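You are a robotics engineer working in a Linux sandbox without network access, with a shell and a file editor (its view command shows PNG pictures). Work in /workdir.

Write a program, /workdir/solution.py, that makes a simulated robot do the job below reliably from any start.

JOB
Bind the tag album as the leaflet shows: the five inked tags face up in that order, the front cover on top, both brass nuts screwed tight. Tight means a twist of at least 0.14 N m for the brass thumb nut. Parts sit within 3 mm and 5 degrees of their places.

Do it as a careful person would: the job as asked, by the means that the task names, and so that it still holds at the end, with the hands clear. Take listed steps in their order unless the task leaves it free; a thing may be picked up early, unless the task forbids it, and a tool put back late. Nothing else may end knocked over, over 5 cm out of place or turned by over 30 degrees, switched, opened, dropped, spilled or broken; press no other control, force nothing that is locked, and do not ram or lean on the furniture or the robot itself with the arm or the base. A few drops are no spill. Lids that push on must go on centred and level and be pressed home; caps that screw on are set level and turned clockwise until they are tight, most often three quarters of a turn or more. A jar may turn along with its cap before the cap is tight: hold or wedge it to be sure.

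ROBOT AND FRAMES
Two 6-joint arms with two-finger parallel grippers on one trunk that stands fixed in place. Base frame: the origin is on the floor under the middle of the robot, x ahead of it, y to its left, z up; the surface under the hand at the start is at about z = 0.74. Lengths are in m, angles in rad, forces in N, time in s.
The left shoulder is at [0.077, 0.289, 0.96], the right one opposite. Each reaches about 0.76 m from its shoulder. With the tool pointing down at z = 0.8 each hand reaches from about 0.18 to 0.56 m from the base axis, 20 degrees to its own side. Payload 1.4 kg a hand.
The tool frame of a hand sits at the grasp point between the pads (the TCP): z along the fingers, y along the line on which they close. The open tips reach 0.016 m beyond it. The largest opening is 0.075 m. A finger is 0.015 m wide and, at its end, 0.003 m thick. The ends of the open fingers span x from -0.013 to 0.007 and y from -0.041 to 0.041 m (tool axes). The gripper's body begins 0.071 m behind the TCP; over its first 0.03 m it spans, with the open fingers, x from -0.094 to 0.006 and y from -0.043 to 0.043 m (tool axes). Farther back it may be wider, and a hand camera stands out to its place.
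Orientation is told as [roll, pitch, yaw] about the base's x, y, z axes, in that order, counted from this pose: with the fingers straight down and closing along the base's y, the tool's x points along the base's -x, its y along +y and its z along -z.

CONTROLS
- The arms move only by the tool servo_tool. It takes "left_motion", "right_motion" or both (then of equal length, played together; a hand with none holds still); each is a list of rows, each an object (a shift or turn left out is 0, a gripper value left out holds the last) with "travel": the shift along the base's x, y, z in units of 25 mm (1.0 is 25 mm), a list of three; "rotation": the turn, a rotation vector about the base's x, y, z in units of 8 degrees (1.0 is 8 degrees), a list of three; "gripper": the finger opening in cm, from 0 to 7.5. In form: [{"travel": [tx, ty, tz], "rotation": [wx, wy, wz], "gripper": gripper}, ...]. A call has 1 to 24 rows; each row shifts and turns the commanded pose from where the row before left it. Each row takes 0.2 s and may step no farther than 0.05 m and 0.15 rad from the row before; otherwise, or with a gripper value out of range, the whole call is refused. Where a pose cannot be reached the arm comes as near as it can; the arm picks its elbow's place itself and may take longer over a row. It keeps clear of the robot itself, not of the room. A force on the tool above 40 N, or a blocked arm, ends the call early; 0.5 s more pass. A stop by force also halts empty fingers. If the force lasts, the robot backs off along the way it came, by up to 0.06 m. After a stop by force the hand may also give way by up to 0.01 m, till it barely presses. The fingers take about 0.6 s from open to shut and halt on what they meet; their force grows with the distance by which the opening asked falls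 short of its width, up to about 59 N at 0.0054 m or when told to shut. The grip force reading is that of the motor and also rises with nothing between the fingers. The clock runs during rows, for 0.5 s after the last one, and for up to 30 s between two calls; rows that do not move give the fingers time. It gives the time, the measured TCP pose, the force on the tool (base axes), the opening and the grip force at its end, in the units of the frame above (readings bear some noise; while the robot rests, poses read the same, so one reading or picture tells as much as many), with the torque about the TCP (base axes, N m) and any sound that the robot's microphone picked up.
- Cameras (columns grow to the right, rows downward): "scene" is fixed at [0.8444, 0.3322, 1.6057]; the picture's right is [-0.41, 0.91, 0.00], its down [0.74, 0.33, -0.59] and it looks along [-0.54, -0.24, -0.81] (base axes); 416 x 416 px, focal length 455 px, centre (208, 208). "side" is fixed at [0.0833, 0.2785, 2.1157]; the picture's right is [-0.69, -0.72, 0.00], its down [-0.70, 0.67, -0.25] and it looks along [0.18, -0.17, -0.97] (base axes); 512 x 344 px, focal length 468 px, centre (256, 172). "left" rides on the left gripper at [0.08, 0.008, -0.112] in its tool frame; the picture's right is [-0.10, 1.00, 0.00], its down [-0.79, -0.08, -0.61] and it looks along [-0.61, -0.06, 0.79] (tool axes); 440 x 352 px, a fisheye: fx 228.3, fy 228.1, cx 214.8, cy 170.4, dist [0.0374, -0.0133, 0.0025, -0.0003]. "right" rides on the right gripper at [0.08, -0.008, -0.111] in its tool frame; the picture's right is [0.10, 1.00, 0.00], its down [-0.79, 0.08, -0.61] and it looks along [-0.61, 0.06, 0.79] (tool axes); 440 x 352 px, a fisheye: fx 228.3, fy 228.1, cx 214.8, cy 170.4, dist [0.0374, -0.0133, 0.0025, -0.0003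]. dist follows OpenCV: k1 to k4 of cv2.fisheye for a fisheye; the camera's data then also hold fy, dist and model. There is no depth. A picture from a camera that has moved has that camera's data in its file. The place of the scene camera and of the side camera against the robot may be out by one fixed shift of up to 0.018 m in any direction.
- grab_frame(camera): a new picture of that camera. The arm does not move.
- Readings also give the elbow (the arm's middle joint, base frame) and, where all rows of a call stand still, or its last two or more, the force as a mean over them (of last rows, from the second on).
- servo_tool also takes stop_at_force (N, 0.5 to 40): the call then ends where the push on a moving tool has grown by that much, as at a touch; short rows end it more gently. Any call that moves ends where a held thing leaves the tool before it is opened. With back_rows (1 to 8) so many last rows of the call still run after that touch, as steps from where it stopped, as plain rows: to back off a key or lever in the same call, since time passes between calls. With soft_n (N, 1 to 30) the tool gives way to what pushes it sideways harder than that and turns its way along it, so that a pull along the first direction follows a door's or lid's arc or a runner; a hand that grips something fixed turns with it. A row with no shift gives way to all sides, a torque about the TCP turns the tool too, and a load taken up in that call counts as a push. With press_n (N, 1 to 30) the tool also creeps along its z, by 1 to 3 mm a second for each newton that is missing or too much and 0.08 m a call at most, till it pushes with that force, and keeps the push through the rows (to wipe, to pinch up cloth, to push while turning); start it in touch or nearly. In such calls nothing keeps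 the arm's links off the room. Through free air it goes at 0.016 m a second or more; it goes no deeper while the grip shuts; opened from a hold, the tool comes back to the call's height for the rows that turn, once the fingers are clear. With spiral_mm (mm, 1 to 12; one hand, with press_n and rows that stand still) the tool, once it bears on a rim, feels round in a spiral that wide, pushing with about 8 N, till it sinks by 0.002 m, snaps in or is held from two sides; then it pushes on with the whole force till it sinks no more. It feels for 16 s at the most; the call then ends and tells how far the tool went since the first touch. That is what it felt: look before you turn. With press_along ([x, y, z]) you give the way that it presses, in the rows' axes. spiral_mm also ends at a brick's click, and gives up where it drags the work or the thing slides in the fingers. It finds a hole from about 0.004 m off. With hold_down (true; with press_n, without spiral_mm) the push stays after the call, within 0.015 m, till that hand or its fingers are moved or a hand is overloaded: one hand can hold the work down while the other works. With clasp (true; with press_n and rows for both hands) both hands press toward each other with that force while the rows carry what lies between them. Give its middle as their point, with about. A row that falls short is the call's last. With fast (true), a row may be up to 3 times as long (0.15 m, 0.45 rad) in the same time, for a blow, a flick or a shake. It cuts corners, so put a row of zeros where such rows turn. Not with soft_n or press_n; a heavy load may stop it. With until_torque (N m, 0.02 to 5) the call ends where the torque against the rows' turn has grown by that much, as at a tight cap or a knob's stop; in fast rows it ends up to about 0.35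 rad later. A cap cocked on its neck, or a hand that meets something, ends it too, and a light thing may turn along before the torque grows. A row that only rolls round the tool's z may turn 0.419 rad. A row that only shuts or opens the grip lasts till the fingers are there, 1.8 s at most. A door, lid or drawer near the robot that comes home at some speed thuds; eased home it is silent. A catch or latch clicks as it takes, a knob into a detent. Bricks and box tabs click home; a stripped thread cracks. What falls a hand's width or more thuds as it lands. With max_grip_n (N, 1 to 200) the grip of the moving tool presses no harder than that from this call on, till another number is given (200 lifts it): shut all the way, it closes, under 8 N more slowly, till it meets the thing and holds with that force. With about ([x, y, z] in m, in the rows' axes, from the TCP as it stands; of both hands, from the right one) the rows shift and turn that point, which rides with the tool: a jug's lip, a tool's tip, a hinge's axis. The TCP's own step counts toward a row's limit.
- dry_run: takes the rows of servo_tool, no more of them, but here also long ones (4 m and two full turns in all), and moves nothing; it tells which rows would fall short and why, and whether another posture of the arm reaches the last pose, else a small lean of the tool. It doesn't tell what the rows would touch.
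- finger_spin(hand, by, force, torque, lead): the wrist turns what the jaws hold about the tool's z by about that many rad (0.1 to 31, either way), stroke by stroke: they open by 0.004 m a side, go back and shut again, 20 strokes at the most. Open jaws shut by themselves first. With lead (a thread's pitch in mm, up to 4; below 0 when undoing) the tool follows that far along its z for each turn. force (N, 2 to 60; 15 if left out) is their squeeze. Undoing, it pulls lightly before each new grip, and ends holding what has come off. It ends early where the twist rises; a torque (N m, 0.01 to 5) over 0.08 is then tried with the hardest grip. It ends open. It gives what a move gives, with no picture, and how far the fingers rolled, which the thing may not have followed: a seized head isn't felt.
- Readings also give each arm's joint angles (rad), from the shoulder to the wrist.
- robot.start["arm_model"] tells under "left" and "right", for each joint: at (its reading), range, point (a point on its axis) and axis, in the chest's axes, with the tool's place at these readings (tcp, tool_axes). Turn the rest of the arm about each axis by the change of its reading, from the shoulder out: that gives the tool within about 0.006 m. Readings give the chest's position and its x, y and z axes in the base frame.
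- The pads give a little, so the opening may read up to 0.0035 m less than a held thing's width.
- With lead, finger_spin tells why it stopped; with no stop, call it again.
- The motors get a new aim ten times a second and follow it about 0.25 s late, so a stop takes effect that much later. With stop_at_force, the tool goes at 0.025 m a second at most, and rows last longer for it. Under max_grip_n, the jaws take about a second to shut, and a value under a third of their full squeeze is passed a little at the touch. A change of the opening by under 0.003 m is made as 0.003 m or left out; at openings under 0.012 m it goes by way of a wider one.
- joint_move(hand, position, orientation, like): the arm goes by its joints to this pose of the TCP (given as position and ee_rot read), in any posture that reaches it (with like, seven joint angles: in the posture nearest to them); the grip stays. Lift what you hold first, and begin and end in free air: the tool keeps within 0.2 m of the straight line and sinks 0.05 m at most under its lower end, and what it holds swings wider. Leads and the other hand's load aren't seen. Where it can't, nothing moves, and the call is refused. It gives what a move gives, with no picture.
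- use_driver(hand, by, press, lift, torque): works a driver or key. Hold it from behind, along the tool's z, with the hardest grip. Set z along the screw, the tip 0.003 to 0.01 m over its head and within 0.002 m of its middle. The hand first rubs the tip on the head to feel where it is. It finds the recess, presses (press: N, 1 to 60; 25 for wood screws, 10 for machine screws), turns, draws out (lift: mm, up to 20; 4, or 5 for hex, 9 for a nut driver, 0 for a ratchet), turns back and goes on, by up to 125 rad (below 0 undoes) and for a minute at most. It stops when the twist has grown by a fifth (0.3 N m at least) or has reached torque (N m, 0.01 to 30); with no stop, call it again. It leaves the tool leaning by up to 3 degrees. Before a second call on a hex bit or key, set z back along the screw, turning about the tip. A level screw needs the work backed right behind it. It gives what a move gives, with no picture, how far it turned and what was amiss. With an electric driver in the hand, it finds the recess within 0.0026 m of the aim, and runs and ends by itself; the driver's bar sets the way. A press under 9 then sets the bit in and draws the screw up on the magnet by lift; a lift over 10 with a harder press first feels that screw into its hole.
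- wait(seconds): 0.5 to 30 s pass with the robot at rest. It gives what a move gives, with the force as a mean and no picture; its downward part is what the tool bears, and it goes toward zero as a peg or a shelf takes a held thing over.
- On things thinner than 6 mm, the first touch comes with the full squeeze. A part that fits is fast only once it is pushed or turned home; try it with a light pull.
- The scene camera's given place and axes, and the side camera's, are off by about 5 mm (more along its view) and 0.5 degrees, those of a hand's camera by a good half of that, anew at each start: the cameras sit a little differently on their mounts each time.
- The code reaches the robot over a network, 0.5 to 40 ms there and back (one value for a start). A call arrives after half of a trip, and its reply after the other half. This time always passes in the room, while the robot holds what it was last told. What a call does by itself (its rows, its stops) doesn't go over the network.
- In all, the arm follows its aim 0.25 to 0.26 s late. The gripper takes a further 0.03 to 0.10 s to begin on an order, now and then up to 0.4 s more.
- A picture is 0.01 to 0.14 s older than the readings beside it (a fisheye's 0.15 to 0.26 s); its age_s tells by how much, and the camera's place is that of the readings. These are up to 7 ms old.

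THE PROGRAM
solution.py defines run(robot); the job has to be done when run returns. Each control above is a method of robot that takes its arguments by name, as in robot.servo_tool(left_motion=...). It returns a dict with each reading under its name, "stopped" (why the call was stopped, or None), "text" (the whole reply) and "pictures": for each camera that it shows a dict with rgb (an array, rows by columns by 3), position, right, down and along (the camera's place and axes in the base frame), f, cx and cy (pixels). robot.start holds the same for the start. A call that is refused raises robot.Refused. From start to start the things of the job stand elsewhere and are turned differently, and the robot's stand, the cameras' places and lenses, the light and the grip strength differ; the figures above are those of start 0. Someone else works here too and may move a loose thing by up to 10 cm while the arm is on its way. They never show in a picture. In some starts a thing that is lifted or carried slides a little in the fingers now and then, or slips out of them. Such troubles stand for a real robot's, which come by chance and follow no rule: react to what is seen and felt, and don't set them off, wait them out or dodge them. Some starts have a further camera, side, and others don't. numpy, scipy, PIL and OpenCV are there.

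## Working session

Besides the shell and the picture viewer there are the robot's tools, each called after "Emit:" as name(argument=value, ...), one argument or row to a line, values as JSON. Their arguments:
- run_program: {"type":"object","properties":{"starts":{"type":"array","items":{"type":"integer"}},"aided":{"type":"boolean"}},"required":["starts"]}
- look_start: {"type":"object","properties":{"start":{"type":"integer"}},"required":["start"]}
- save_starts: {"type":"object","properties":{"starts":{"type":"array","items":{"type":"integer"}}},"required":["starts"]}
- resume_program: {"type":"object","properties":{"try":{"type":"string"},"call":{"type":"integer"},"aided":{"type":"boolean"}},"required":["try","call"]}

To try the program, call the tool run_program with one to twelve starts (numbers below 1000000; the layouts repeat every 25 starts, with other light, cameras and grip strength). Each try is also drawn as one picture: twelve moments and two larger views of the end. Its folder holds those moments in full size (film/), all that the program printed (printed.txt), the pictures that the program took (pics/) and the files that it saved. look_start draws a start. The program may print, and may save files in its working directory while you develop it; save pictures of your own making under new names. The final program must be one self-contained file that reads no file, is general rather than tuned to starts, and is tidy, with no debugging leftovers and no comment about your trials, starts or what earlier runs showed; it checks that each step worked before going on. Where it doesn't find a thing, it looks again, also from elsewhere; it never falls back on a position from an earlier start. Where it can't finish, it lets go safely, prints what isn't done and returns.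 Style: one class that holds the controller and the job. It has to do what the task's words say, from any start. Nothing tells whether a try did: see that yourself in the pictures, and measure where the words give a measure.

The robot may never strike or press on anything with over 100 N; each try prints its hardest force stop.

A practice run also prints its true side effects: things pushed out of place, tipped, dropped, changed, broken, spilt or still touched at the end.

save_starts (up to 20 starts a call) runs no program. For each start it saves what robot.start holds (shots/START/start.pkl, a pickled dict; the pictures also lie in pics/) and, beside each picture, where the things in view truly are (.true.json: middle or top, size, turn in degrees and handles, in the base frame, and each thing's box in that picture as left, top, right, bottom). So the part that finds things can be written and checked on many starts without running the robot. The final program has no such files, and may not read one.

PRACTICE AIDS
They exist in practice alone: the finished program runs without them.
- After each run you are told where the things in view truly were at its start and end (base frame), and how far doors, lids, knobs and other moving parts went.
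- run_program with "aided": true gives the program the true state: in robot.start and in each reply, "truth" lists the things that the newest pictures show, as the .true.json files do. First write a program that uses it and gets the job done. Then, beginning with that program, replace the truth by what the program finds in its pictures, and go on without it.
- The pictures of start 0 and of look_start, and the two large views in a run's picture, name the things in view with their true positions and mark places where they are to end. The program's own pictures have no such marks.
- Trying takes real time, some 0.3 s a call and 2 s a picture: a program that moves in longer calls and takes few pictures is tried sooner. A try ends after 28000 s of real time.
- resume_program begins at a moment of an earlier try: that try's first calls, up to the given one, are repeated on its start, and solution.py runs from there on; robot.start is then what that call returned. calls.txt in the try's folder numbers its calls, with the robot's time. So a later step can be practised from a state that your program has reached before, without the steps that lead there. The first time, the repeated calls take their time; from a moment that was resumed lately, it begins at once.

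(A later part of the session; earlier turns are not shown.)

```bash
cd /workdir && wc -l src/*.py && cat src/00_head.py src/10_move.py
```

```text
  207 src/00_head.py
  203 src/10_move.py
  337 src/20_see.py
  132 src/30_find.py
  454 src/40_job.py
 1333 total
"""Binds the tag album: five tags and the front cover onto the posts, then both nuts.

The arms' readings are too rough for the posts, so the hand's camera guides every
approach.  Parts are found by colour and shape; a Kalman filter then fits their outlines
to the edges in each picture and so tracks the parts and the error of the arm's joints.
One arm works at a time while the other waits aside.

Poses are 4x4 matrices.  A part's frame sits in the middle of its top face, x along
its length towards the tags' eyelet, y towards the edge with the holes.
"""
from itertools import product
from types import SimpleNamespace

import cv2
import numpy as np
from scipy.ndimage import gaussian_filter1d, maximum_filter1d
from scipy.optimize import least_squares
from scipy.spatial.transform import Rotation

SIDES = {"left": 1, "right": -1}
ARM, BACK, COVER = "arm", "album back", "front cover"
TAGS = ("blue tag", "green tag", "yellow tag", "orange tag", "pink tag")  # in the leaflet's order
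LEAVES = TAGS + (COVER,)
NUTS = ("first nut", "second nut")
BOARDS = {"left": "left board", "right": "right board"}

TABLE = 0.74
SLAT = 0.008  # the leaves wait on slats of this height
POSTS = np.array([[-0.034, 0.018], [0.030, 0.018]])
POST_HEIGHT = 0.025
CHAMFER = 0.0008
NUT_HEIGHT = 0.011  # from its foot to the upper rim of its head
NUT_SOCKET = 0.0037  # a nut slides this far onto its post before the thread takes
PITCH = 0.0008
LEAF_GRIP = 18  # newtons
STROKE = 1.6  # the wrist turns a nut from this roll to its opposite
STROKE_LEAN = 0.15  # brings the wrist nearly over the nut

TIP = np.array([0.005, 0.0, 0.015])  # middle of the fingertips in the tool frame
PAD = np.array([0.002, 0.0, 0.011])  # where the pads hold a round thing best
JOINTS = [0, 1, 3, 4, 5, 6]  # the readings that belong to real joints
FRICTION = np.array([0.008, 0.032, 0.018, 0.022, 0.018, 0.015])  # first guess of how far each joint trails
SCATTER = np.array([0.002, 0.003, 0.003, 0.003, 0.002, 0.002])  # how well a joint can be stopped
STIFFNESS = np.array([80.0, 80.0, 80.0, 10.0, 10.0, 10.0])  # N m a radian
ARM_DOUBT = np.array([0.015, 0.025, 0.035, 0.04, 0.04, 0.04])  # how far a joint may be from its reading
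BENT_ELBOW = 0.5
FRONT = 0.26  # the tool keeps ahead of this x
LEDGE = (0.153, 0.842, 0.042)  # x and z of the front edge of the robot's stand, and the room the camera needs from it

SURVEY = ((0.42, 0.33), (0.53, 0.36), (0.55, 0.22), (0.42, 0.18), (0.53, 0.05), (0.40, 0.02))  # spots on a hand's side
CELL = 0.002
GRID = np.stack(np.meshgrid(np.arange(0.16, 0.74, CELL), np.arange(-0.6, 0.6, CELL)), -1)

WOOD = np.array([168.0, 128.0, 82.0])  # the table's usual colour; pictures are scaled so that it turns mid-grey
# Mean and spread of the logarithms of red to green, blue to green and green, counted from the table's colour.
COLOURS = {"wood": ((0, 0, 0), (0.04, 0.06, 0.22)),
           "grey": ((-0.25, 0.4, -0.1), (0.04, 0.06, 0.3)),
           "brown": ((0.05, 0.2, -0.7), (0.06, 0.08, 0.3)),
           "brass": ((0.01, -0.38, -0.1), (0.06, 0.14, 0.3)),
           "blue": ((-0.45, 1.0, -0.5), (0.12, 0.2, 0.4)),
           "green": ((-0.75, -0.5, -0.1), (0.16, 0.2, 0.35)),
           "yellow": ((-0.07, -0.9, 0.1), (0.07, 0.35, 0.35)),
           "orange": ((0.4, -0.7, -0.4), (0.13, 0.28, 0.35)),
           "pink": ((0.42, 0.65, -0.4), (0.17, 0.13, 0.4))}


def turn(vector):
    return cv2.Rodrigues(np.asarray(vector, float))[0]


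def pose(place=(0, 0, 0), axes=None):
    result = np.eye(4)
    result[:3, 3] = place
    if axes is not None:
        result[:3, :3] = axes
    return result


def flat(x, y, z=0.0, yaw=0.0):
    return pose((x, y, z), turn((0, 0, yaw)))


def inv(a):
    return pose(-a[:3, :3].T @ a[:3, 3], a[:3, :3].T)


def apply(a, points):
    return np.asarray(points) @ a[:3, :3].T + a[:3, 3]


def rotvec(axes):
    return Rotation.from_matrix(axes).as_rotvec()


def gap(a, b):
    """Shift and turn, in the base's axes, that take pose a to pose b."""
    return np.r_[b[:3, 3] - a[:3, 3], rotvec(b[:3, :3] @ a[:3, :3].T)]


def shifted(a, step):
    return pose(a[:3, 3] + step[:3], turn(step[3:]) @ a[:3, :3])


def raised(a, height):
    return pose(a[:3, 3] + [0, 0, height], a[:3, :3])


def yaw_of(a):
    return np.arctan2(-a[0, 1], a[1, 1])


def wrap(angle):
    return (angle + np.pi) % (2 * np.pi) - np.pi


def tool_axes(yaw=0.0, lean=0.0):
    """Fingers down, leaning forward by lean, with the whole hand turned by yaw."""
    return turn((0, 0, yaw)) @ turn((0, -lean, 0)) @ np.diag([-1.0, 1.0, -1.0])


def grip_pose(point, yaw, lean, spot=PAD):
    """Tool pose with a spot of the hand at the point."""
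    axes = tool_axes(yaw, lean)
    return pose(point - axes @ spot, axes)


def tolerances(frame, *sizes):
    """Weights for misses along and about the axes of a frame."""
    return np.kron(np.eye(2), frame[:3, :3].T) / np.array(sizes)[:, None]


def rectangle(length, width, cut=0.0):
    x, y = length / 2, width / 2
    corners = [(x, cut - y), (x, y - cut), (x - cut, y), (-x, y), (-x, -y), (x - cut, -y)]
    return np.array(corners if cut else corners[:2] + corners[3:5])


def edge_marks(outline, drop, corner=0.0, pitch=0.006):
    """Short stretches of an outline to look for: x, y, outward normal, length, side and depth of the lower edge."""
    marks = []
    for side, (a, b) in enumerate(zip(outline, np.roll(outline, -1, 0))):
        size = np.linalg.norm(b - a)
        along, span = (b - a) / size, size - 2 * corner
        count = max(1, round(span / pitch))
        marks += [[*(a + along * (corner + span * (i + 0.5) / count)), along[1], -along[0], span / count, side, drop]
                  for i in range(count)]
    return np.array(marks)


def make_shapes():
    """What each part looks like.

    level is the height of its top where it waits.  mixes of red, green and blue fall across its edge from the inside
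    out.  It counts as found with a likeness of colour and outline, and a support of its marks by edges, above these.
    slide is how it may shift in the fingers.
    """
    def shape(outline, thickness, level, colour, mixes, marks, likeness=0.5, support=0.64,
              slide=(0.01, 0.002, 0.005, 0.08, 0.15, 0.05)):
        return SimpleNamespace(outline=outline, width=np.ptp(outline[:, 1]), thickness=thickness, level=TABLE + level,
                               colour=colour, mixes=np.array(mixes, np.float32), marks=marks, likeness=likeness,
                               support=support, slide=np.array(slide))

    tag, plate, board = rectangle(0.108, 0.054, 0.008), rectangle(0.114, 0.058), rectangle(0.26, 0.26)
    emblem_marks = edge_marks(rectangle(0.0306, 0.0306)[::-1] - [0, 0.01], -0.0006, 0.003)
    emblem_marks[:, 5] += 4
    rim = 0.0095 * np.array([(np.cos(a), np.sin(a)) for a in np.arange(24) * np.pi / 12])
    rim_marks = edge_marks(rim, 0.0074)
    rim_marks[:, 5] //= 3
    inks = ([(-1.3, 0, 0.65)], [(-0.7, 1.2, -0.5)], [(0, 1, -0.65), (0.25, 0.6, -0.85)],
            [(1.3, -1, 0), (0.9, -0.2, -0.7)], [(0.8, -1.2, 0.4)])
    shapes = {name: shape(tag, 0.0024, 0.0104 + SLAT, name.split()[0], ink, edge_marks(tag, 0, 0.002))
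              for name, ink in zip(TAGS, inks)}
    shapes[COVER] = shape(plate, 0.0048, 0.0128 + SLAT, "brown", [(-0.4, -0.5, 0), (1, 0, -1)],
                          np.vstack([edge_marks(plate, 0.0048, 0.004), emblem_marks]), likeness=0.33)
    shapes[BACK] = shape(plate, 0.0058, 0.0058, "brown", [(-0.6, -0.3, 0)], edge_marks(plate, 0.0058, 0.004))
    for name in BOARDS.values():
        shapes[name] = shape(board, 0.008, 0.008, "grey", [(-1.3, 0, 0.65)], edge_marks(board, 0.008, 0.005, 0.0125),
                             likeness=0.33, support=0.55)
    for name in NUTS:
        shapes[name] = shape(rim, 0.0074, 0.008 + NUT_HEIGHT, "brass", [(0.2, 0.35, -0.65)], rim_marks,
                             likeness=0.6, support=0.8, slide=(0, 0.001, 0.005, 0, 0, 0))
    return shapes


SHAPES = make_shapes()
SLOTS = {name: slice(6 * i, 6 * i + 6) for i, name in enumerate((ARM, *SHAPES))}


class AlbumBinder:
    def __init__(self, robot):
        self.robot = robot
        self.reading = robot.start
        self.arms = {hand: self.make_arm(hand) for hand in SIDES}
        self.arm = self.arms["right"]  # the arm at work
        self.places = {}  # pose of each tracked part: in the world, or on its carrier
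        self.carriers = {}  # the arm for the part that it holds, the album's back for what is on the posts
        self.hints = {}  # where the parts that are not tracked were last seen
        self.spread = np.zeros((6 * len(SLOTS),) * 2)  # joint covariance of the arm's error and the places
        self.doubt(ARM, ARM_DOUBT)
        self.dice = np.random.default_rng(0)
        self.origin = SimpleNamespace(name=None)  # which part was taken last, and how
        self.stack = []  # leaves on the posts
        self.turned = {}  # for each nut on a post, how far it has been turned
        self.twists = {nut: [] for nut in NUTS}  # the torques read on the way
        self.felt = {nut: 0 for nut in NUTS}  # in how many grips it has been felt tight
        self.press = 14.0  # how hard the hand bears down on a nut, so that the album does not turn with it

    # ------------------------------------------------------------------ arms

    def make_arm(self, hand):
        model = self.robot.start["arm_model"][hand]
        chest = pose(self.reading["chest position"], turn(rotvec(np.transpose(self.reading["chest axes"]))))
        axes = np.array(model["axis"])[JOINTS]
        tool = self.read_pose(hand)
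        return SimpleNamespace(
            hand=hand, zero=np.array(model["at"])[JOINTS], limits=np.array(model["range"])[JOINTS],
            points=apply(chest, model["point"])[JOINTS],
            axes=axes / np.linalg.norm(axes, axis=1)[:, None] @ chest[:3, :3].T,
            rest=chest @ pose(model["tcp"], turn(rotvec(np.transpose(model["tool_axes"])))),
            mount=inv(tool) @ self.camera_pose(self.robot.start["pictures"][hand]),
            angles=np.array(self.reading[hand + "_joint angles"])[JOINTS],
            offset=np.zeros(6),  # true joint angles less the read ones
            usual_offset=np.zeros(6),  # the same at the end of the last step that went well
            lag=np.array([-FRICTION, FRICTION]),  # command less reading after a move down, and after one up
            command=tool, jolted=False, known=(None, None), woods=[])

    def read(self, quantity):
        return self.reading[f"{self.arm.hand}_{quantity}"]

    def read_pose(self, hand):
        axes = Rotation.from_euler("xyz", self.reading[hand + "_ee_rot"]).as_matrix() @ tool_axes()
        return pose(self.reading[hand + "_position"], axes)

    def forward(self, angles):
        """Tool pose at these joint angles, and its Jacobian in the base's axes."""
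        arm, chain, axes, points = self.arm, np.eye(4), [], []
        if not np.array_equal(angles, arm.known[0]):
            for axis, point, angle in zip(arm.axes, arm.points, angles - arm.zero):
                axes.append(chain[:3, :3] @ axis)
                points.append(apply(chain, point))
                spin = turn(axis * angle)
                chain = chain @ pose(point - spin @ point, spin)
            tool = chain @ arm.rest
            arm.known = angles.copy(), (tool, np.vstack([np.cross(axes, tool[:3, 3] - points).T, np.transpose(axes)]))
        return arm.known[1]

    def tool(self, angles=None):
        """Where the tool truly is at the present or the given readings, as far as the pictures have shown."""
        return self.forward((self.arm.angles if angles is None else angles) + self.arm.offset)[0].copy()

    def jacobian(self):
        return self.forward(self.arm.angles + self.arm.offset)[1]

    def heading(self, point):
        x, y = point[:2] - self.arm.points[0, :2]
        return np.arctan2(y, x)

    def distance(self, hand, point):
        return np.linalg.norm(point[:2] - self.arms[hand].points[0, :2])

    def nearest(self, point):
        return min(SIDES, key=lambda hand: self.distance(hand, point))

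    def leeway(self, angles):
        """How far these readings are from a joint's end, a straight elbow and the robot's body; 1 leaves room to correct."""
        tool, limits = self.forward(angles)[0], self.arm.limits
        camera = (tool @ self.arm.mount)[[0, 2], 3]
        body = min(tool[0, 3] - FRONT, np.linalg.norm(np.maximum(camera - LEDGE[:2], 0)) - LEDGE[2])
        joints = min((angles - limits[:, 0]).min(), (limits[:, 1] - angles).min())
        return min((joints - 0.05) / 0.06, (angles[2] - BENT_ELBOW) / 0.15, body / 0.008)

    def solve(self, goal, near=None):
        """Joint readings at which the tool truly is at the goal, or None where that is out of easy reach."""
        arm, heading = self.arm, self.heading(goal[:3, 3])
        sense = np.sign(arm.axes[0, 2])
        usual = np.array([sense * heading, 0.5, 1.4, 1.1, 1.57, -sense * wrap(yaw_of(goal) - heading)])
        angles = usual if near is None else near
        for _ in range(30):
            tool, jacobian = self.forward(angles + arm.offset)
            miss = gap(tool, goal)
            if np.abs(miss).max() < 1e-6:
                return angles if self.leeway(angles) > 0 else None
            step = np.linalg.solve(jacobian.T @ jacobian + 1e-6 * np.eye(6), jacobian.T @ miss)
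            angles = angles + step / max(1, np.abs(step).max() / 0.3)
        return None

    def reaches(self, *goals):
        """Whether the arm gets to these poses from above, with some room to correct."""
        solutions = (self.solve(raised(goal, height)) for goal in goals for height in (0, 0.06))
        return all(angles is not None and self.leeway(angles) > 1 for angles in solutions)

    def note(self, reply):
        """Takes in new readings; after a move the joints, and a part in the fingers, are known less well."""
        self.reading = reply
        angles = np.array(self.read("joint angles"))[JOINTS]
        moved, self.arm.angles = np.abs(angles - self.arm.angles), angles
        self.doubt(ARM, min(moved.max(), 0.004) + 0.02 * moved + 0.005 * moved.max(), keep=True)
        if self.held():
            self.doubt(self.held(), min(moved.max(), 0.2) * SHAPES[self.held()].slide, keep=True)

    def send(self, commands, grip=None, **options):
        """Plays commanded poses as rows, cutting up any step that is too long for one."""
        arm, rows = self.arm, []
        for command in commands:
            step = gap(arm.command, command)
            count = 1 + int(max(np.linalg.norm(step[:3]) / 0.048, np.linalg.norm(step[3:]) / 0.145))
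            rows += [{"travel": (step[:3] / count / 0.025).tolist(),
                      "rotation": (step[3:] / count / np.radians(8)).tolist()}] * count
            arm.command = command
        if grip is not None:
            rows[0] = dict(rows[0], gripper=100 * grip)
        for first in range(0, len(rows), 24):
            self.note(self.robot.servo_tool(**{arm.hand + "_motion": rows[first:first + 24]}, **options))
            if self.reading["stopped"] or "out of reach" in self.reading["text"]:
                arm.command, arm.jolted = self.read_pose(arm.hand), True
                if self.held() and "left the tool" in self.reading["text"]:
                    self.forget(self.held())
                raise RuntimeError(f"the {arm.hand} arm stopped early ({self.reading['stopped'] or 'out of reach'})")

    def follow(self, path, grip=None, press=0.0):
        """Takes the joints through these readings, leading each by its friction.

        They come to rest at the end, or with press keep bearing down by about that many newtons.
        """
        arm = self.arm
        steps = np.diff([arm.angles, *path], axis=0)
        slack = arm.lag.mean(0)
        aims = path + np.where(np.abs(steps) > 1e-6, np.where(steps > 0, arm.lag[1], arm.lag[0]), slack)
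        if press:
            aims = aims - [press * self.forward(angles)[1][2] / STIFFNESS for angles in path]
        aims = [*aims, aims[-1], aims[-1]] + ([] if press else [path[-1] + slack])
        self.send([self.forward(aim)[0] for aim in aims], grip)
        run = steps[-4:].sum(0)
        rate = 0.4 * np.clip(np.abs(run) / 0.008, 0, 1) * (run * steps[-1] > 0) * (not press)
        arm.lag[(run > 0).astype(int), range(6)] += rate * np.clip(path[-1] - arm.angles, -0.02, 0.02)
        arm.lag = np.clip(arm.lag, np.outer([-2, 0], FRICTION) - 0.004, np.outer([0, 2], FRICTION) + 0.004)

    def shares(self, end, pace):
        """Shares of the way to these readings, one a row, that slow down towards its end."""
        length = np.abs(end - self.arm.angles).max()
        return np.sin(np.linspace(0, np.pi / 2, 3 + int(1.5 * length / pace))[1:])

    def drive(self, end, pace, press=0.0):
        self.follow(self.arm.angles + np.outer(self.shares(end, pace), end - self.arm.angles), press=press)

    def swing(self, height, pace, press=0.0):
        """Raises or lowers the tool by the shoulder alone; the other joints stick, and so keep their aim."""
        self.drive(self.arm.angles + np.eye(6)[1] * height / self.jacobian()[2, 1], pace, press)

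    def move(self, goal, pace=0.12, grip=None, press=0.0):
        """Takes the pads along a straight line to a pose."""
        start, end = self.arm.angles, self.solve(goal)
        if end is None:
            raise RuntimeError(f"a pose is out of the {self.arm.hand} arm's reach")
        first, last, path = apply(self.tool(), PAD), apply(goal, PAD), []
        for share in self.shares(end, pace):
            angles = start + share * (end - start)
            axes = self.tool(angles)[:3, :3]
            straight = self.solve(pose(first + share * (last - first) - axes @ PAD, axes), angles)
            path.append(angles if straight is None else straight)
        self.follow(np.array(path), grip, press)

    def rise(self, height):
        """Lifts the tool: straight up where it can, else by the shoulder."""
        goal = raised(self.tool(), height)
        if self.solve(goal) is None:
            self.swing(height, 0.05)
        else:
            self.move(goal, 0.05)

    def get_clear(self):
        """Lifts the fingertips above everything on the table."""
        height = TABLE + 0.07 - apply(self.tool(), TIP)[2]
        if height > 0.01:
            self.rise(height)

    def nudge(self, goal, weights):
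        """Corrects a small miss with the joints that promise the best result: each one used adds some scatter."""
        effect, miss = weights @ self.jacobian(), weights @ gap(self.tool(), goal)
        options = []
        for used in np.array(list(product((0, 1), repeat=6)))[1:]:
            columns = effect * used
            step = np.linalg.solve(columns.T @ columns + np.eye(6) / 0.1 ** 2, columns.T @ miss)
            options.append((np.sum((columns @ step - miss) ** 2) + np.sum((columns * SCATTER) ** 2), step))
        self.drive(self.arm.angles + min(options, key=lambda option: option[0])[1], 0.02)

    def set_grip(self, opening, force=200):
        self.send([self.arm.command] * 3, opening, max_grip_n=force)
        return self.read("width")

    def restart_command(self):
        """In free air, makes the commanded pose a known one again after a call that ended early."""
        here, self.arm.jolted = self.read_pose(self.arm.hand), False
        orientation = Rotation.from_matrix(here[:3, :3] @ tool_axes().T).as_euler("xyz")
        self.note(self.robot.joint_move(hand=self.arm.hand, position=here[:3, 3].tolist(),
                                        orientation=orientation.tolist(), like=list(self.read("joint angles"))))
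        self.arm.command = here

    def park(self):
        side = SIDES[self.arm.hand]
        self.get_clear()
        self.move(pose((0.3, 0.48 * side, 0.93), tool_axes(0.6 * side, 0.1)))

    def use(self, hand):
        """Hands the work to an arm, which then has to find the parts for itself."""
        if hand != self.arm.hand:
            self.park()
            self.forget_all()
            self.arm = self.arms[hand]
```

```bash
cd /workdir && cat src/20_see.py src/30_find.py
```

```text
    # ------------------------------------------------------------------ what is where

    def place(self, name):
        if name == ARM:
            return self.tool()
        return self.place(self.carriers[name]) @ self.places[name] if name in self.carriers else self.places[name]

    def chain(self, name):
        return [name] + (self.chain(self.carriers[name]) if name in self.carriers else [])

    def held(self):
        return next((name for name, carrier in self.carriers.items() if carrier == ARM), None)

    def stack_height(self):
        return sum(SHAPES[name].thickness for name in self.stack)

    def doubt(self, name, sigmas, keep=False):
        """Sets how unsure a pose is along and about its own axes; with keep, adds to that."""
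        slot = SLOTS[name]
        if not keep:
            self.spread[slot, :] = self.spread[:, slot] = 0
        self.spread[slot, slot] += np.diag(np.square(sigmas))

    def put(self, name, place, sigmas, carrier=None):
        """Notes a part's place, in the world or on a carrier."""
        self.places[name] = place
        self.carriers.pop(name, None)
        if carrier:
            self.carriers[name] = carrier
        self.doubt(name, sigmas)

    @staticmethod
    def looseness(name, sigma):
        """Doubts for a part that lies at a place known to about sigma; a leaf may lie on or against anything."""
        height, tilt = (0.006, 0.04) if name in LEAVES else (0.0005, 0) if name in NUTS else (0, 0)
        return [sigma, sigma, height, tilt, tilt, 0 if name in NUTS else min(sigma / 0.06, 0.1)]

    def lay(self, name, place, sigma):
        """Notes a part as lying about level."""
        self.put(name, flat(*place[:3, 3], yaw_of(place)), self.looseness(name, sigma))

    def load_album(self):
        """Notes what is on the album's posts: the top leaf and the nuts."""
        for name in [name for name, carrier in self.carriers.items() if carrier == BACK]:
            self.forget(name)
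        for name in self.stack[-1:]:
            self.put(name, flat(0, 0, self.stack_height()), [0.0006, 0.0006, 0.0003, 0.004, 0.002, 0.012], BACK)
        for name, angle in self.turned.items():
            foot = max(POST_HEIGHT - NUT_SOCKET - PITCH * angle / (2 * np.pi), self.stack_height())
            self.put(name, flat(*POSTS[NUTS.index(name)], foot + NUT_HEIGHT), [0.0004, 0.0004, 0.001, 0, 0, 0], BACK)

    def forget(self, name):
        """Stops tracking a part and what it carries."""
        for other in [other for other, carrier in self.carriers.items() if carrier == name]:
            self.forget(other)
        if name in self.places:
            self.hints[name] = self.place(name)
            self.put(name, None, np.zeros(6))
            del self.places[name]

    def forget_all(self):
        for name in list(self.places):
            self.forget(name)
        self.doubt(ARM, ARM_DOUBT)

    def whereabouts(self, name):
        return self.place(name) if name in self.places else self.hints.get(name)

    def floor(self, point):
        """Height of what lies under a point: the album, a board or the table."""
        for name in (BACK, *BOARDS.values()):
            place = self.whereabouts(name)
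            if place is not None and (np.abs(apply(inv(place), point)[:2]) < SHAPES[name].outline.max(0)).all():
                return SHAPES[name].level + (self.stack_height() if name == BACK else 0)
        return TABLE

    def memory(self):
        return dict(self.places), dict(self.carriers), self.spread.copy(), self.arm.offset

    def recall(self, memory):
        places, carriers, spread, self.arm.offset = memory
        self.places, self.carriers, self.spread = dict(places), dict(carriers), spread.copy()

    # ------------------------------------------------------------------ pictures

    @staticmethod
    def camera_pose(picture):
        axes = np.transpose([picture["right"], picture["down"], picture["along"]])
        return pose(picture["position"], turn(rotvec(axes)))

    def make_view(self, picture):
        view = SimpleNamespace(image=picture["rgb"].astype(np.float32), dist=picture["dist"],
                               focal=np.array([picture["f"], picture["fy"]]),
                               centre=np.array([picture["cx"], picture["cy"]]), opening=self.read("width"), edges={})
        finger = np.array([[0.007, 0, 0.016], [0.007, 0.003, 0.016], [0.002, 0, 0.016], [0.007, 0, -0.07],
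                           [0.007, 0.026, -0.052], [0.007, 0.027, -0.068], [-0.07, 0, -0.07], [-0.07, 0.02, -0.07]])
        fingers = [(finger + [0, view.opening / 2, 0]) * [1, side, 1] for side in (-1, 1)]
        body = list(product((0.007, -0.09), (-0.056, 0.056), (-0.063, -0.2)))
        view.gripper = [self.shadow(view, corners) for corners in fingers + [body]]
        if len(self.arm.woods) < 8:
            pixels, seen = self.cells(view, TABLE)
            rgb = self.sample(view.image, pixels)[seen & (GRID[..., 0] > 0.35)] + 1
            wood = (np.abs(np.log(rgb[:, ::2] / rgb[:, 1:2] * WOOD[1] / WOOD[::2])) < 0.2).all(1)
            if wood.sum() > 3000:
                self.arm.woods.append(np.median(rgb[wood], axis=0))
        view.image *= 128 / np.median(self.arm.woods or [WOOD], axis=0)
        return view

    def cells(self, view, level):
        """Pixels of the grid's cells at a level, and which of them are in sight."""
        points = apply(inv(self.tool()), np.dstack([GRID, np.full(GRID.shape[:2], level)]))
        pixels = self.pixels(view, points)
        seen = (np.linalg.norm(points, axis=2) < 0.42) & (self.clearance(view, pixels, []) > 2)
        seen[seen] = self.clearance(view, pixels[seen], self.shadows_over(view, level + 0.02)) > 1
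        return pixels, seen

    def pixels(self, view, points):
        """Pixels of points given in the tool frame."""
        p = apply(inv(self.arm.mount), points)
        radius = np.maximum(np.hypot(p[..., 0], p[..., 1]), 1e-12)
        angle = np.minimum(np.arctan2(radius, p[..., 2]), 1.6)
        bent = angle * np.polyval([*view.dist[::-1], 1.0], angle ** 2)
        return p[..., :2] * (bent / radius)[..., None] * view.focal + view.centre

    @staticmethod
    def sample(image, pixels):
        at = pixels.reshape(-1, pixels.shape[-2], 2).astype(np.float32)
        return cv2.remap(image, at, None, cv2.INTER_LINEAR).reshape(*pixels.shape[:-1], *image.shape[2:])

    def in_tool(self, name):
        return inv(self.tool()) @ self.place(name)

    def shadow(self, view, corners):
        """Outline in the picture of the convex body with these corners (tool frame)."""
        points = np.asarray(corners)
        blends = np.linspace(0, 0.5, 3)[:, None, None, None]
        pixels = self.pixels(view, points[:, None] * blends + points[None] * (1 - blends)).reshape(-1, 2)
        return cv2.convexHull(pixels.astype(np.float32))[:, 0]

    def part_shadow(self, view, name):
        shape = SHAPES[name]
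        depth = NUT_HEIGHT if name in NUTS else shape.thickness
        corners = [(x, y, z) for x, y in shape.outline[::max(1, len(shape.outline) // 12)] for z in (0, -depth)]
        return self.shadow(view, apply(self.in_tool(name), corners))

    def shadows_over(self, view, level):
        """Outlines of everything that can hide what lies at this level."""
        above = [name for name in self.places if name not in BOARDS.values()
                 and self.place(name)[2, 3] > level + 0.0005 and self.in_tool(name)[2, 3] > -0.05]
        return view.gripper + [self.part_shadow(view, name) for name in above]

    @staticmethod
    def clearance(view, pixels, shadows):
        """How many pixels each one lies from the picture's rim and from the given outlines."""
        half = np.array(view.image.shape[1::-1]) / 2
        clear = np.minimum((half - np.abs(pixels - half)).min(-1), 245 - np.linalg.norm(pixels - half, axis=-1))
        for outline in shadows:
            sides = np.roll(outline, -1, 0) - outline
            normals = sides[:, ::-1] * [1, -1] / np.maximum(np.linalg.norm(sides, axis=1), 1e-6)[:, None]
            clear = np.minimum(clear, (pixels @ normals.T - (outline * normals).sum(1)).max(-1))
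        return clear

    def calibrate(self, views):
        """Corrects the camera's place on the hand so that the fingertips appear where they are."""
        image = np.sort([view.image.mean(2) for view in views], axis=0)[len(views) // 2]
        image = cv2.resize(image, None, fx=4, fy=4, interpolation=cv2.INTER_CUBIC)
        tips = np.array([[0.007, side * (views[0].opening / 2 + 0.0016), 0.0148] for side in (-1, 1)])
        seen = []
        for x, y in ((self.pixels(views[0], tips) + 0.5) * 4).astype(int):
            patch = image[y - 90:y + 90, x - 90:x + 90]
            dark = patch < (np.percentile(patch, 3) + np.median(patch[:90])) / 2
            labels = cv2.connectedComponents(dark.astype(np.uint8))[1]
            rows, columns = np.nonzero(labels == np.bincount(labels[-1], dark[-1]).argmax())
            end = rows < rows.min() + 6
            seen.append(np.array([columns[end].mean() + 0.5 + x - 90, rows.min() + y - 90]) / 4 - 0.5)
        found = least_squares(lambda shift: (self.pixels(views[0], tips + shift) - seen).ravel(), np.zeros(3))
        self.say("calibrate", found.x * 1000, np.abs(found.fun).max().round(2))  #D
        if np.abs(found.fun).max() > 1.5 or np.linalg.norm(found.x) > 0.016:
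            return False
        self.arm.mount[:3, 3] -= found.x
        return True

    # ------------------------------------------------------------------ tracking by edges

    def marks(self, view, name, steps):
        """The visible marks of a part's outline and how their pixels follow the unknown poses.

        fall is how sharply the part's colour falls off at these steps along each mark's normal.
        """
        shape, frame = SHAPES[name], self.in_tool(name)
        eye = apply(inv(frame), self.arm.mount[:3, 3])
        xy, out, size, side, drop = np.hsplit(shape.marks, [2, 4, 5, 6])
        facing = ((eye[:2] - xy) * out).sum(1) > 0
        local = np.c_[xy, -drop[:, 0] * facing]
        along = np.c_[-out[:, 1], out[:, 0], np.zeros(len(xy))] * size
        strip = self.pixels(view, apply(frame, local[:, None] + along[:, None] * np.linspace(-0.42, 0.42, 7)[:, None]))
        points, pixel = apply(frame, local), strip[:, 3]
        run = strip[:, -1] - strip[:, 0]
        length = np.maximum(np.linalg.norm(run, axis=1), 1e-9)
        normal = run[:, ::-1] * [-1, 1] / length[:, None]
        moved = self.pixels(view, points[:, None] + 1e-5 * np.eye(3)) - pixel[:, None]
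        slope = (moved * normal[:, None]).sum(2) / 1e-5
        jacobian = np.zeros((len(xy), len(self.spread)))
        for link in self.chain(name):
            if link != ARM:
                frame = self.in_tool(link)
                own = slope @ frame[:3, :3]
                jacobian[:, SLOTS[link]] = np.c_[own, np.cross(apply(inv(frame), points), own)]
        if ARM not in self.chain(name):
            joints = np.kron(np.eye(2), self.tool()[:3, :3].T) @ self.jacobian()
            jacobian[:, SLOTS[ARM]] = -np.c_[slope, np.cross(points, slope)] @ joints
        lines = strip[:, :, None] + normal[:, None, None] * steps[:, None]
        profile = self.sample(view.image, lines).mean(1) @ shape.mixes.T
        fall = (-2 * gaussian_filter1d(profile, 1.6, axis=1, order=1, mode="nearest")).max(2)
        shadows = self.shadows_over(view, self.place(name)[2, 3])
        clear = self.clearance(view, lines[:, ::6].reshape(-1, 2), shadows).reshape(len(xy), 2, -1).min(1)
        keep = (clear[:, len(steps) // 2] > 3) & (length > 0.8) & (np.linalg.norm(points, axis=1) < 0.4)
        if name == COVER and name in self.carriers:  # its lower edges do not stand out against the album
            keep &= ~facing | (drop[:, 0] < 0)
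        side = side[keep, 0].astype(int)
        marks = dict(fall=fall[keep], free=clear[keep] > 0.5, jacobian=jacobian[keep], side=side,
                     owner=np.full(len(side), name), variance=0.2 ** 2 + 0.12 ** 2 * np.bincount(side)[side])
        marks["strip"] = strip[keep]  #D
        return marks

    def consensus(self, marks, steps):
        """Offsets of the marks under the likely pose that lays the most of them on strong edges."""
        fall = np.maximum(marks.fall, 0) * marks.free
        response = np.where(marks.free, fall / np.maximum(fall.max(1, keepdims=True), 8), 0.25)
        sizes, modes = np.linalg.eigh(marks.jacobian @ self.spread @ marks.jacobian.T)
        modes = (modes * np.sqrt(np.abs(sizes)))[:, -6:]
        guesses = np.zeros((1, modes.shape[1]))
        for scatter, blur in ((1.3, 11), (0.4, 7), (0.15, 3), (0.05, 1)):
            children = self.dice.normal(self.dice.choice(guesses, 2000), scatter)
            guesses = np.vstack([guesses, children])
            columns = np.clip(np.rint(2 * (guesses @ modes.T - steps[0])).astype(int), 0, len(steps) - 1)
            scores = maximum_filter1d(response, blur)[np.arange(len(modes)), columns].sum(1)
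            guesses = guesses[np.argsort(0.2 * np.square(guesses).sum(1) - scores)[:40]]
        return modes @ guesses[0]

    @staticmethod
    def nearby_edges(marks, steps, expected):
        """Offset of the best edge near where each mark is expected, and how far it can be trusted."""
        fall = marks.fall[:, 1:-1] * marks.free[:, 1:-1]
        peak = (fall >= marks.fall[:, :-2]) & (fall >= marks.fall[:, 2:])
        distance = np.abs(steps[1:-1] - expected[:, None])
        merit = np.where(peak & (distance <= 2.3), fall * (1 - 0.08 * distance ** 2), 0)
        rows, best = np.arange(len(fall)), merit.argmax(1) + 1
        before, strength, after = (marks.fall[rows, best + i] for i in (-1, 0, 1))
        offset = steps[best] + 0.25 * (after - before) / np.maximum(2 * strength - before - after, 1e-3)
        rival = np.maximum((fall * (distance <= 5)).max(1), 1)
        trust = np.clip((strength - 1.5) / 4, 0, 1) * np.clip(4 * strength / rival - 1, 0, 1) * (merit.max(1) > 0)
        return np.where(trust > 0, offset, expected), trust

    def correct(self, step):
        self.arm.offset = self.arm.offset + step[SLOTS[ARM]]
        for name, place in self.places.items():
            self.places[name] = place @ pose(step[SLOTS[name]][:3], turn(step[SLOTS[name]][3:]))

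    def fit(self, view, name):
        """Updates the arm's error and the places from the edges of a part and of what it carries.

        Returns for each of them whether its visible marks met an edge.
        """
        members = [other for other in self.places if name in self.chain(other)]
        prior, total, posterior = self.spread, np.zeros(len(self.spread)), self.spread
        for reach in (24, 7, 7, 7):
            steps = np.arange(-reach, reach + 0.1, 0.5)
            found = [self.marks(view, other, steps) for other in members]
            marks = SimpleNamespace(**{key: np.concatenate([one[key] for one in found]) for key in found[0]})
            if not len(marks.side):
                return {other: np.zeros(0, bool) for other in members}
            expected = self.consensus(marks, steps) if reach > 7 else np.zeros(len(marks.side))
            offset, trust = self.nearby_edges(marks, steps, expected)
            for tolerance in (1.8, 1.1, 0.7, 0.55):
                weighted = marks.jacobian.T * trust / marks.variance / (1 + ((offset - expected) / tolerance) ** 2) ** 2
                posterior = np.linalg.solve(np.eye(len(prior)) + prior @ weighted @ marks.jacobian, prior)
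                step = posterior @ weighted @ (offset + marks.jacobian @ total) - total
                expected = marks.jacobian @ step
            total += step
            self.correct(step)
        self.spread = (posterior + posterior.T) / 2
        met = (trust > 0.3) & (np.abs(offset - expected) < 0.9)
        view.strips = {**getattr(view, "strips", {}), **{other: marks.strip[marks.owner == other] for other in members}}  #D
        view.sides = marks.side[met]
        return {other: met[marks.owner == other] for other in members}

    def track(self, view, name, trusting):
        """Fits a tracked part to a picture, a second time more freely if it fits badly; drops it if it is not there."""
        def count(edges):
            return sum(met.sum() for met in edges.values())

        before = self.memory()
        edges = self.fit(view, name)
        if not trusting and any(len(met) >= 6 and met.mean() < 0.65 for met in edges.values()):
            after, strips = self.memory(), view.strips  #D
            after = self.memory()
            self.recall(before)
            if name == self.held():
                self.doubt(name, 0.8 * SHAPES[name].slide, keep=True)
            else:
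                self.doubt(name, self.looseness(name, 0.005), keep=True)
                self.doubt(ARM, ARM_DOUBT / 3, keep=True)
            if name == BACK:
                self.load_album()
            freer = self.fit(view, name)
            self.say("refit", name, count(edges), count(freer), sum(map(len, freer.values())))  #D
            if count(freer) > 1.1 * count(edges) + 2:
                edges = freer
            else:
                self.recall(after)
                view.strips = strips  #D
        view.edges.update(edges)
        seen = sum(map(len, edges.values()))
        if seen >= 8 and count(edges) < 0.45 * seen and not trusting:
            self.say("lost", name, count(edges), seen)  #D
            self.recall(before)
            if name != self.held():
                self.forget(name)

    def look(self, *wanted, trusting=False):
        """Takes a picture, updates what is tracked and searches it for the wanted parts that are not.

        With trusting, nothing is dropped for want of edges.
        """
        view = self.make_view(self.robot.grab_frame(camera=self.arm.hand)["pictures"][self.arm.hand])
        self.examine(view, wanted, trusting)
        return view

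    def examine(self, view, wanted=(), trusting=False):
        for name in dict.fromkeys([self.held(), *BOARDS.values(), *self.places]):
            if name in self.places and self.carriers.get(name) != BACK:
                self.track(view, name, trusting)
        for name in wanted:
            if name not in self.places:
                self.find(view, name)

    # ------------------------------------------------------------------ finding by colour and shape

    def chart(self, view, level, colour):
        """How much each cell of a level looks like a colour: 1 for yes, -1 for no, 0 where it is hidden."""
        pixels, seen = self.cells(view, level)
        logs = np.log(self.sample(cv2.GaussianBlur(view.image, (0, 0), 0.9), pixels)[seen] / 128 + 0.04)
        features = logs[:, [0, 2, 1]] - logs[:, 1:2] * [1, 1, 0]
        means, spreads = np.array(list(COLOURS.values()), np.float32).transpose(1, 0, 2)
        odds = (1 + np.square((features[:, None] - means) / spreads).sum(2) / 6) ** -4.5 / spreads.prod(1)
        kin = [name == colour or {name, colour} == {"brass", "yellow"} for name in COLOURS]
        chart = np.zeros(GRID.shape[:2], np.float32)
        chart[seen] = 2 * odds[:, kin].sum(1) / odds.sum(1) - 1
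        return chart

    @staticmethod
    def stencil(outline, yaw):
        """A filter that answers to a band of colour inside an outline and none outside it."""
        half = int(np.linalg.norm(outline, axis=1).max() / CELL) + 6
        corners = outline @ turn((0, 0, yaw))[:2, :2].T / CELL + half
        body = cv2.fillConvexPoly(np.zeros((2 * half + 1,) * 2, np.uint8), np.round(corners * 16).astype(np.int32), 1, 8, 4)
        inner = body * (cv2.distanceTransform(body, cv2.DIST_L2, 3) <= 6)
        outer = (1 - body) * (cv2.distanceTransform(1 - body, cv2.DIST_L2, 3) <= 4)
        return (inner / inner.sum() - outer / outer.sum()).astype(np.float32) / 2

    def candidates(self, view, name, level):
        """The likeliest level poses of a part, up to half a turn."""
        shape = SHAPES[name]
        chart = self.chart(view, level, shape.colour)
        if (chart > 0).sum() < 0.3 * cv2.contourArea((shape.outline / CELL).astype(np.float32)):
            return
        yaws = np.radians([0] if name in NUTS else range(-45, 45, 5) if name in BOARDS.values() else range(-90, 90, 6))
        scores = np.array([cv2.filter2D(chart, -1, self.stencil(shape.outline, yaw), borderType=cv2.BORDER_CONSTANT)
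                           for yaw in yaws])
        best = scores.max(0)
        for _ in range(4):
            cell = np.unravel_index(best.argmax(), best.shape)
            view.score = best[cell]  #D
            if best[cell] < shape.likeness:
                return
            yield flat(*GRID[cell], level, yaws[scores[:, cell[0], cell[1]].argmax()])
            best[np.linalg.norm(GRID - GRID[cell], axis=2) < shape.width] = 0

    def bears_signs(self, view, name):
        """Tells the two brown plates apart, and which way round they lie: by the cover's emblem and the back's posts."""
        if name == COVER:
            self.say("signs", (view.sides >= 4).sum())  #D
            return (view.sides >= 4).sum() >= 11
        feet = np.array([(*post, z) for post in POSTS for z in (0.003, 0.006, 0.009)])
        pixels = self.pixels(view, apply(self.in_tool(BACK), [feet, feet * [-1, -1, 1], feet * [1, 0, 0]]))
        rgb = self.sample(view.image, pixels) + 8
        posts, opposite, plain = np.log(rgb[..., 1] / rgb[..., 2]).mean(1)
        self.say("signs", posts - plain, opposite - plain)  #D
        return posts > max(opposite, plain) + 0.15

    def suits(self, name, place):
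        """Whether a part could lie there: a board on its own side, a loose nut on firm ground and not the other one."""
        if name in BOARDS.values():
            return (place[1, 3] > 0) == (name == BOARDS["left"])
        if name in NUTS:
            others = [self.place(other)[:2, 3] for other in NUTS if other in self.places]
            return (abs(self.floor(place[:3, 3]) + NUT_HEIGHT - place[2, 3]) < 0.001
                    and all(np.linalg.norm(other - place[:2, 3]) > 0.016 for other in others))
        return True

    def find(self, view, name):
        """Searches a picture for a part, and tracks it if its outline fits.  The album is known by its top leaf."""
        top = self.stack[-1] if name == BACK and self.stack else name
        height = self.stack_height() if name == BACK else 0
        levels = [SHAPES[name].level + height]
        if name in NUTS and self.stack:
            levels += [TABLE + NUT_HEIGHT, SHAPES[BACK].level + self.stack_height() + NUT_HEIGHT]
        last_yaw, memory = yaw_of(self.hints.get(name, np.eye(4))), self.memory()
        for place in (place for level in levels for place in self.candidates(view, top, level) if self.suits(top, place)):
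            yaw = last_yaw + wrap(2 * (yaw_of(place) - last_yaw)) / 2
            for flip in (0, np.pi) if top in (BACK, COVER) else (0,):
                self.lay(name, flat(*place[:2, 3], place[2, 3] - height, yaw + flip), 0.003 + height / 8)
                if name == BACK:
                    self.load_album()
                edges = self.fit(view, name)
                met = edges[top] if len(edges[top]) else np.zeros(1)
                self.say("try", name, round(float(view.score), 2), len(met), round(np.mean(met), 2))  #D
                shown, fits = len(met) / len(SHAPES[top].marks), met.mean() > SHAPES[top].support
                if shown > 0.35 and fits and (top not in (BACK, COVER) or self.bears_signs(view, top)):
                    return view.edges.update(edges)
                self.recall(memory)

    def sight(self, x, y, distance):
        """Moves the camera to where it sees a spot on the table past the fingers, or past the side of what they hold."""
        self.get_clear()
        point = np.array([x, y, TABLE])
        line = turn((-0.5 * SIDES[self.arm.hand] * (self.held() in LEAVES), -0.35, 0))[:, 2]
        for lean in np.arange(0.1, 0.65, 0.1):
            goal = grip_pose(point, self.heading(point), lean, self.arm.mount[:3, 3] + distance * line)
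            if self.solve(goal) is not None:
                self.move(goal, grip=None if self.held() else 0.075)
                return True
        return False

    def survey(self, hand):
        """Looks over a hand's side of the table for the loose parts, and learns how its camera sits."""
        self.use(hand)
        loose = [name for name in (BACK, *LEAVES, *NUTS) if name not in (*self.stack, *self.turned)
                 and (name not in self.hints or self.nearest(self.hints[name][:3, 3]) == hand)]
        views = []
        for shift in (0, -0.06):
            views += [self.look(BOARDS[hand], *loose) for x, y in SURVEY if self.sight(x + shift, y * SIDES[hand], 0.3)]
            if BOARDS[hand] in self.places and self.calibrate(views):
                break
        self.forget_all()

    def hand_for(self, name):
        """The hand nearer to a part; one that is missing is first searched for on both sides."""
        for hand in sorted(SIDES, key=lambda hand: hand != self.arm.hand):
            if self.whereabouts(name) is None:
                self.survey(hand)
        if self.whereabouts(name) is None:
            raise RuntimeError(f"the {name} is nowhere to be seen")
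        return self.nearest(self.whereabouts(name)[:3, 3])

    def locate(self, name):
        """Finds a part anew: first where it was last seen, then round about."""
        self.forget(name)
        x, y = self.hints[name][:2, 3]
        for dx, dy in ((0, 0), (0.05, 0), (-0.08, 0), (0, 0.1), (0, -0.1), (0.11, 0)):
            if self.sight(x + dx, y + dy, 0.28 if dx or dy else 0.24):
                self.look(BOARDS[self.arm.hand], name)
                if name in self.places:
                    return
        if not self.held():
            del self.hints[name]
        raise RuntimeError(f"the {name} is no longer where it was")
```

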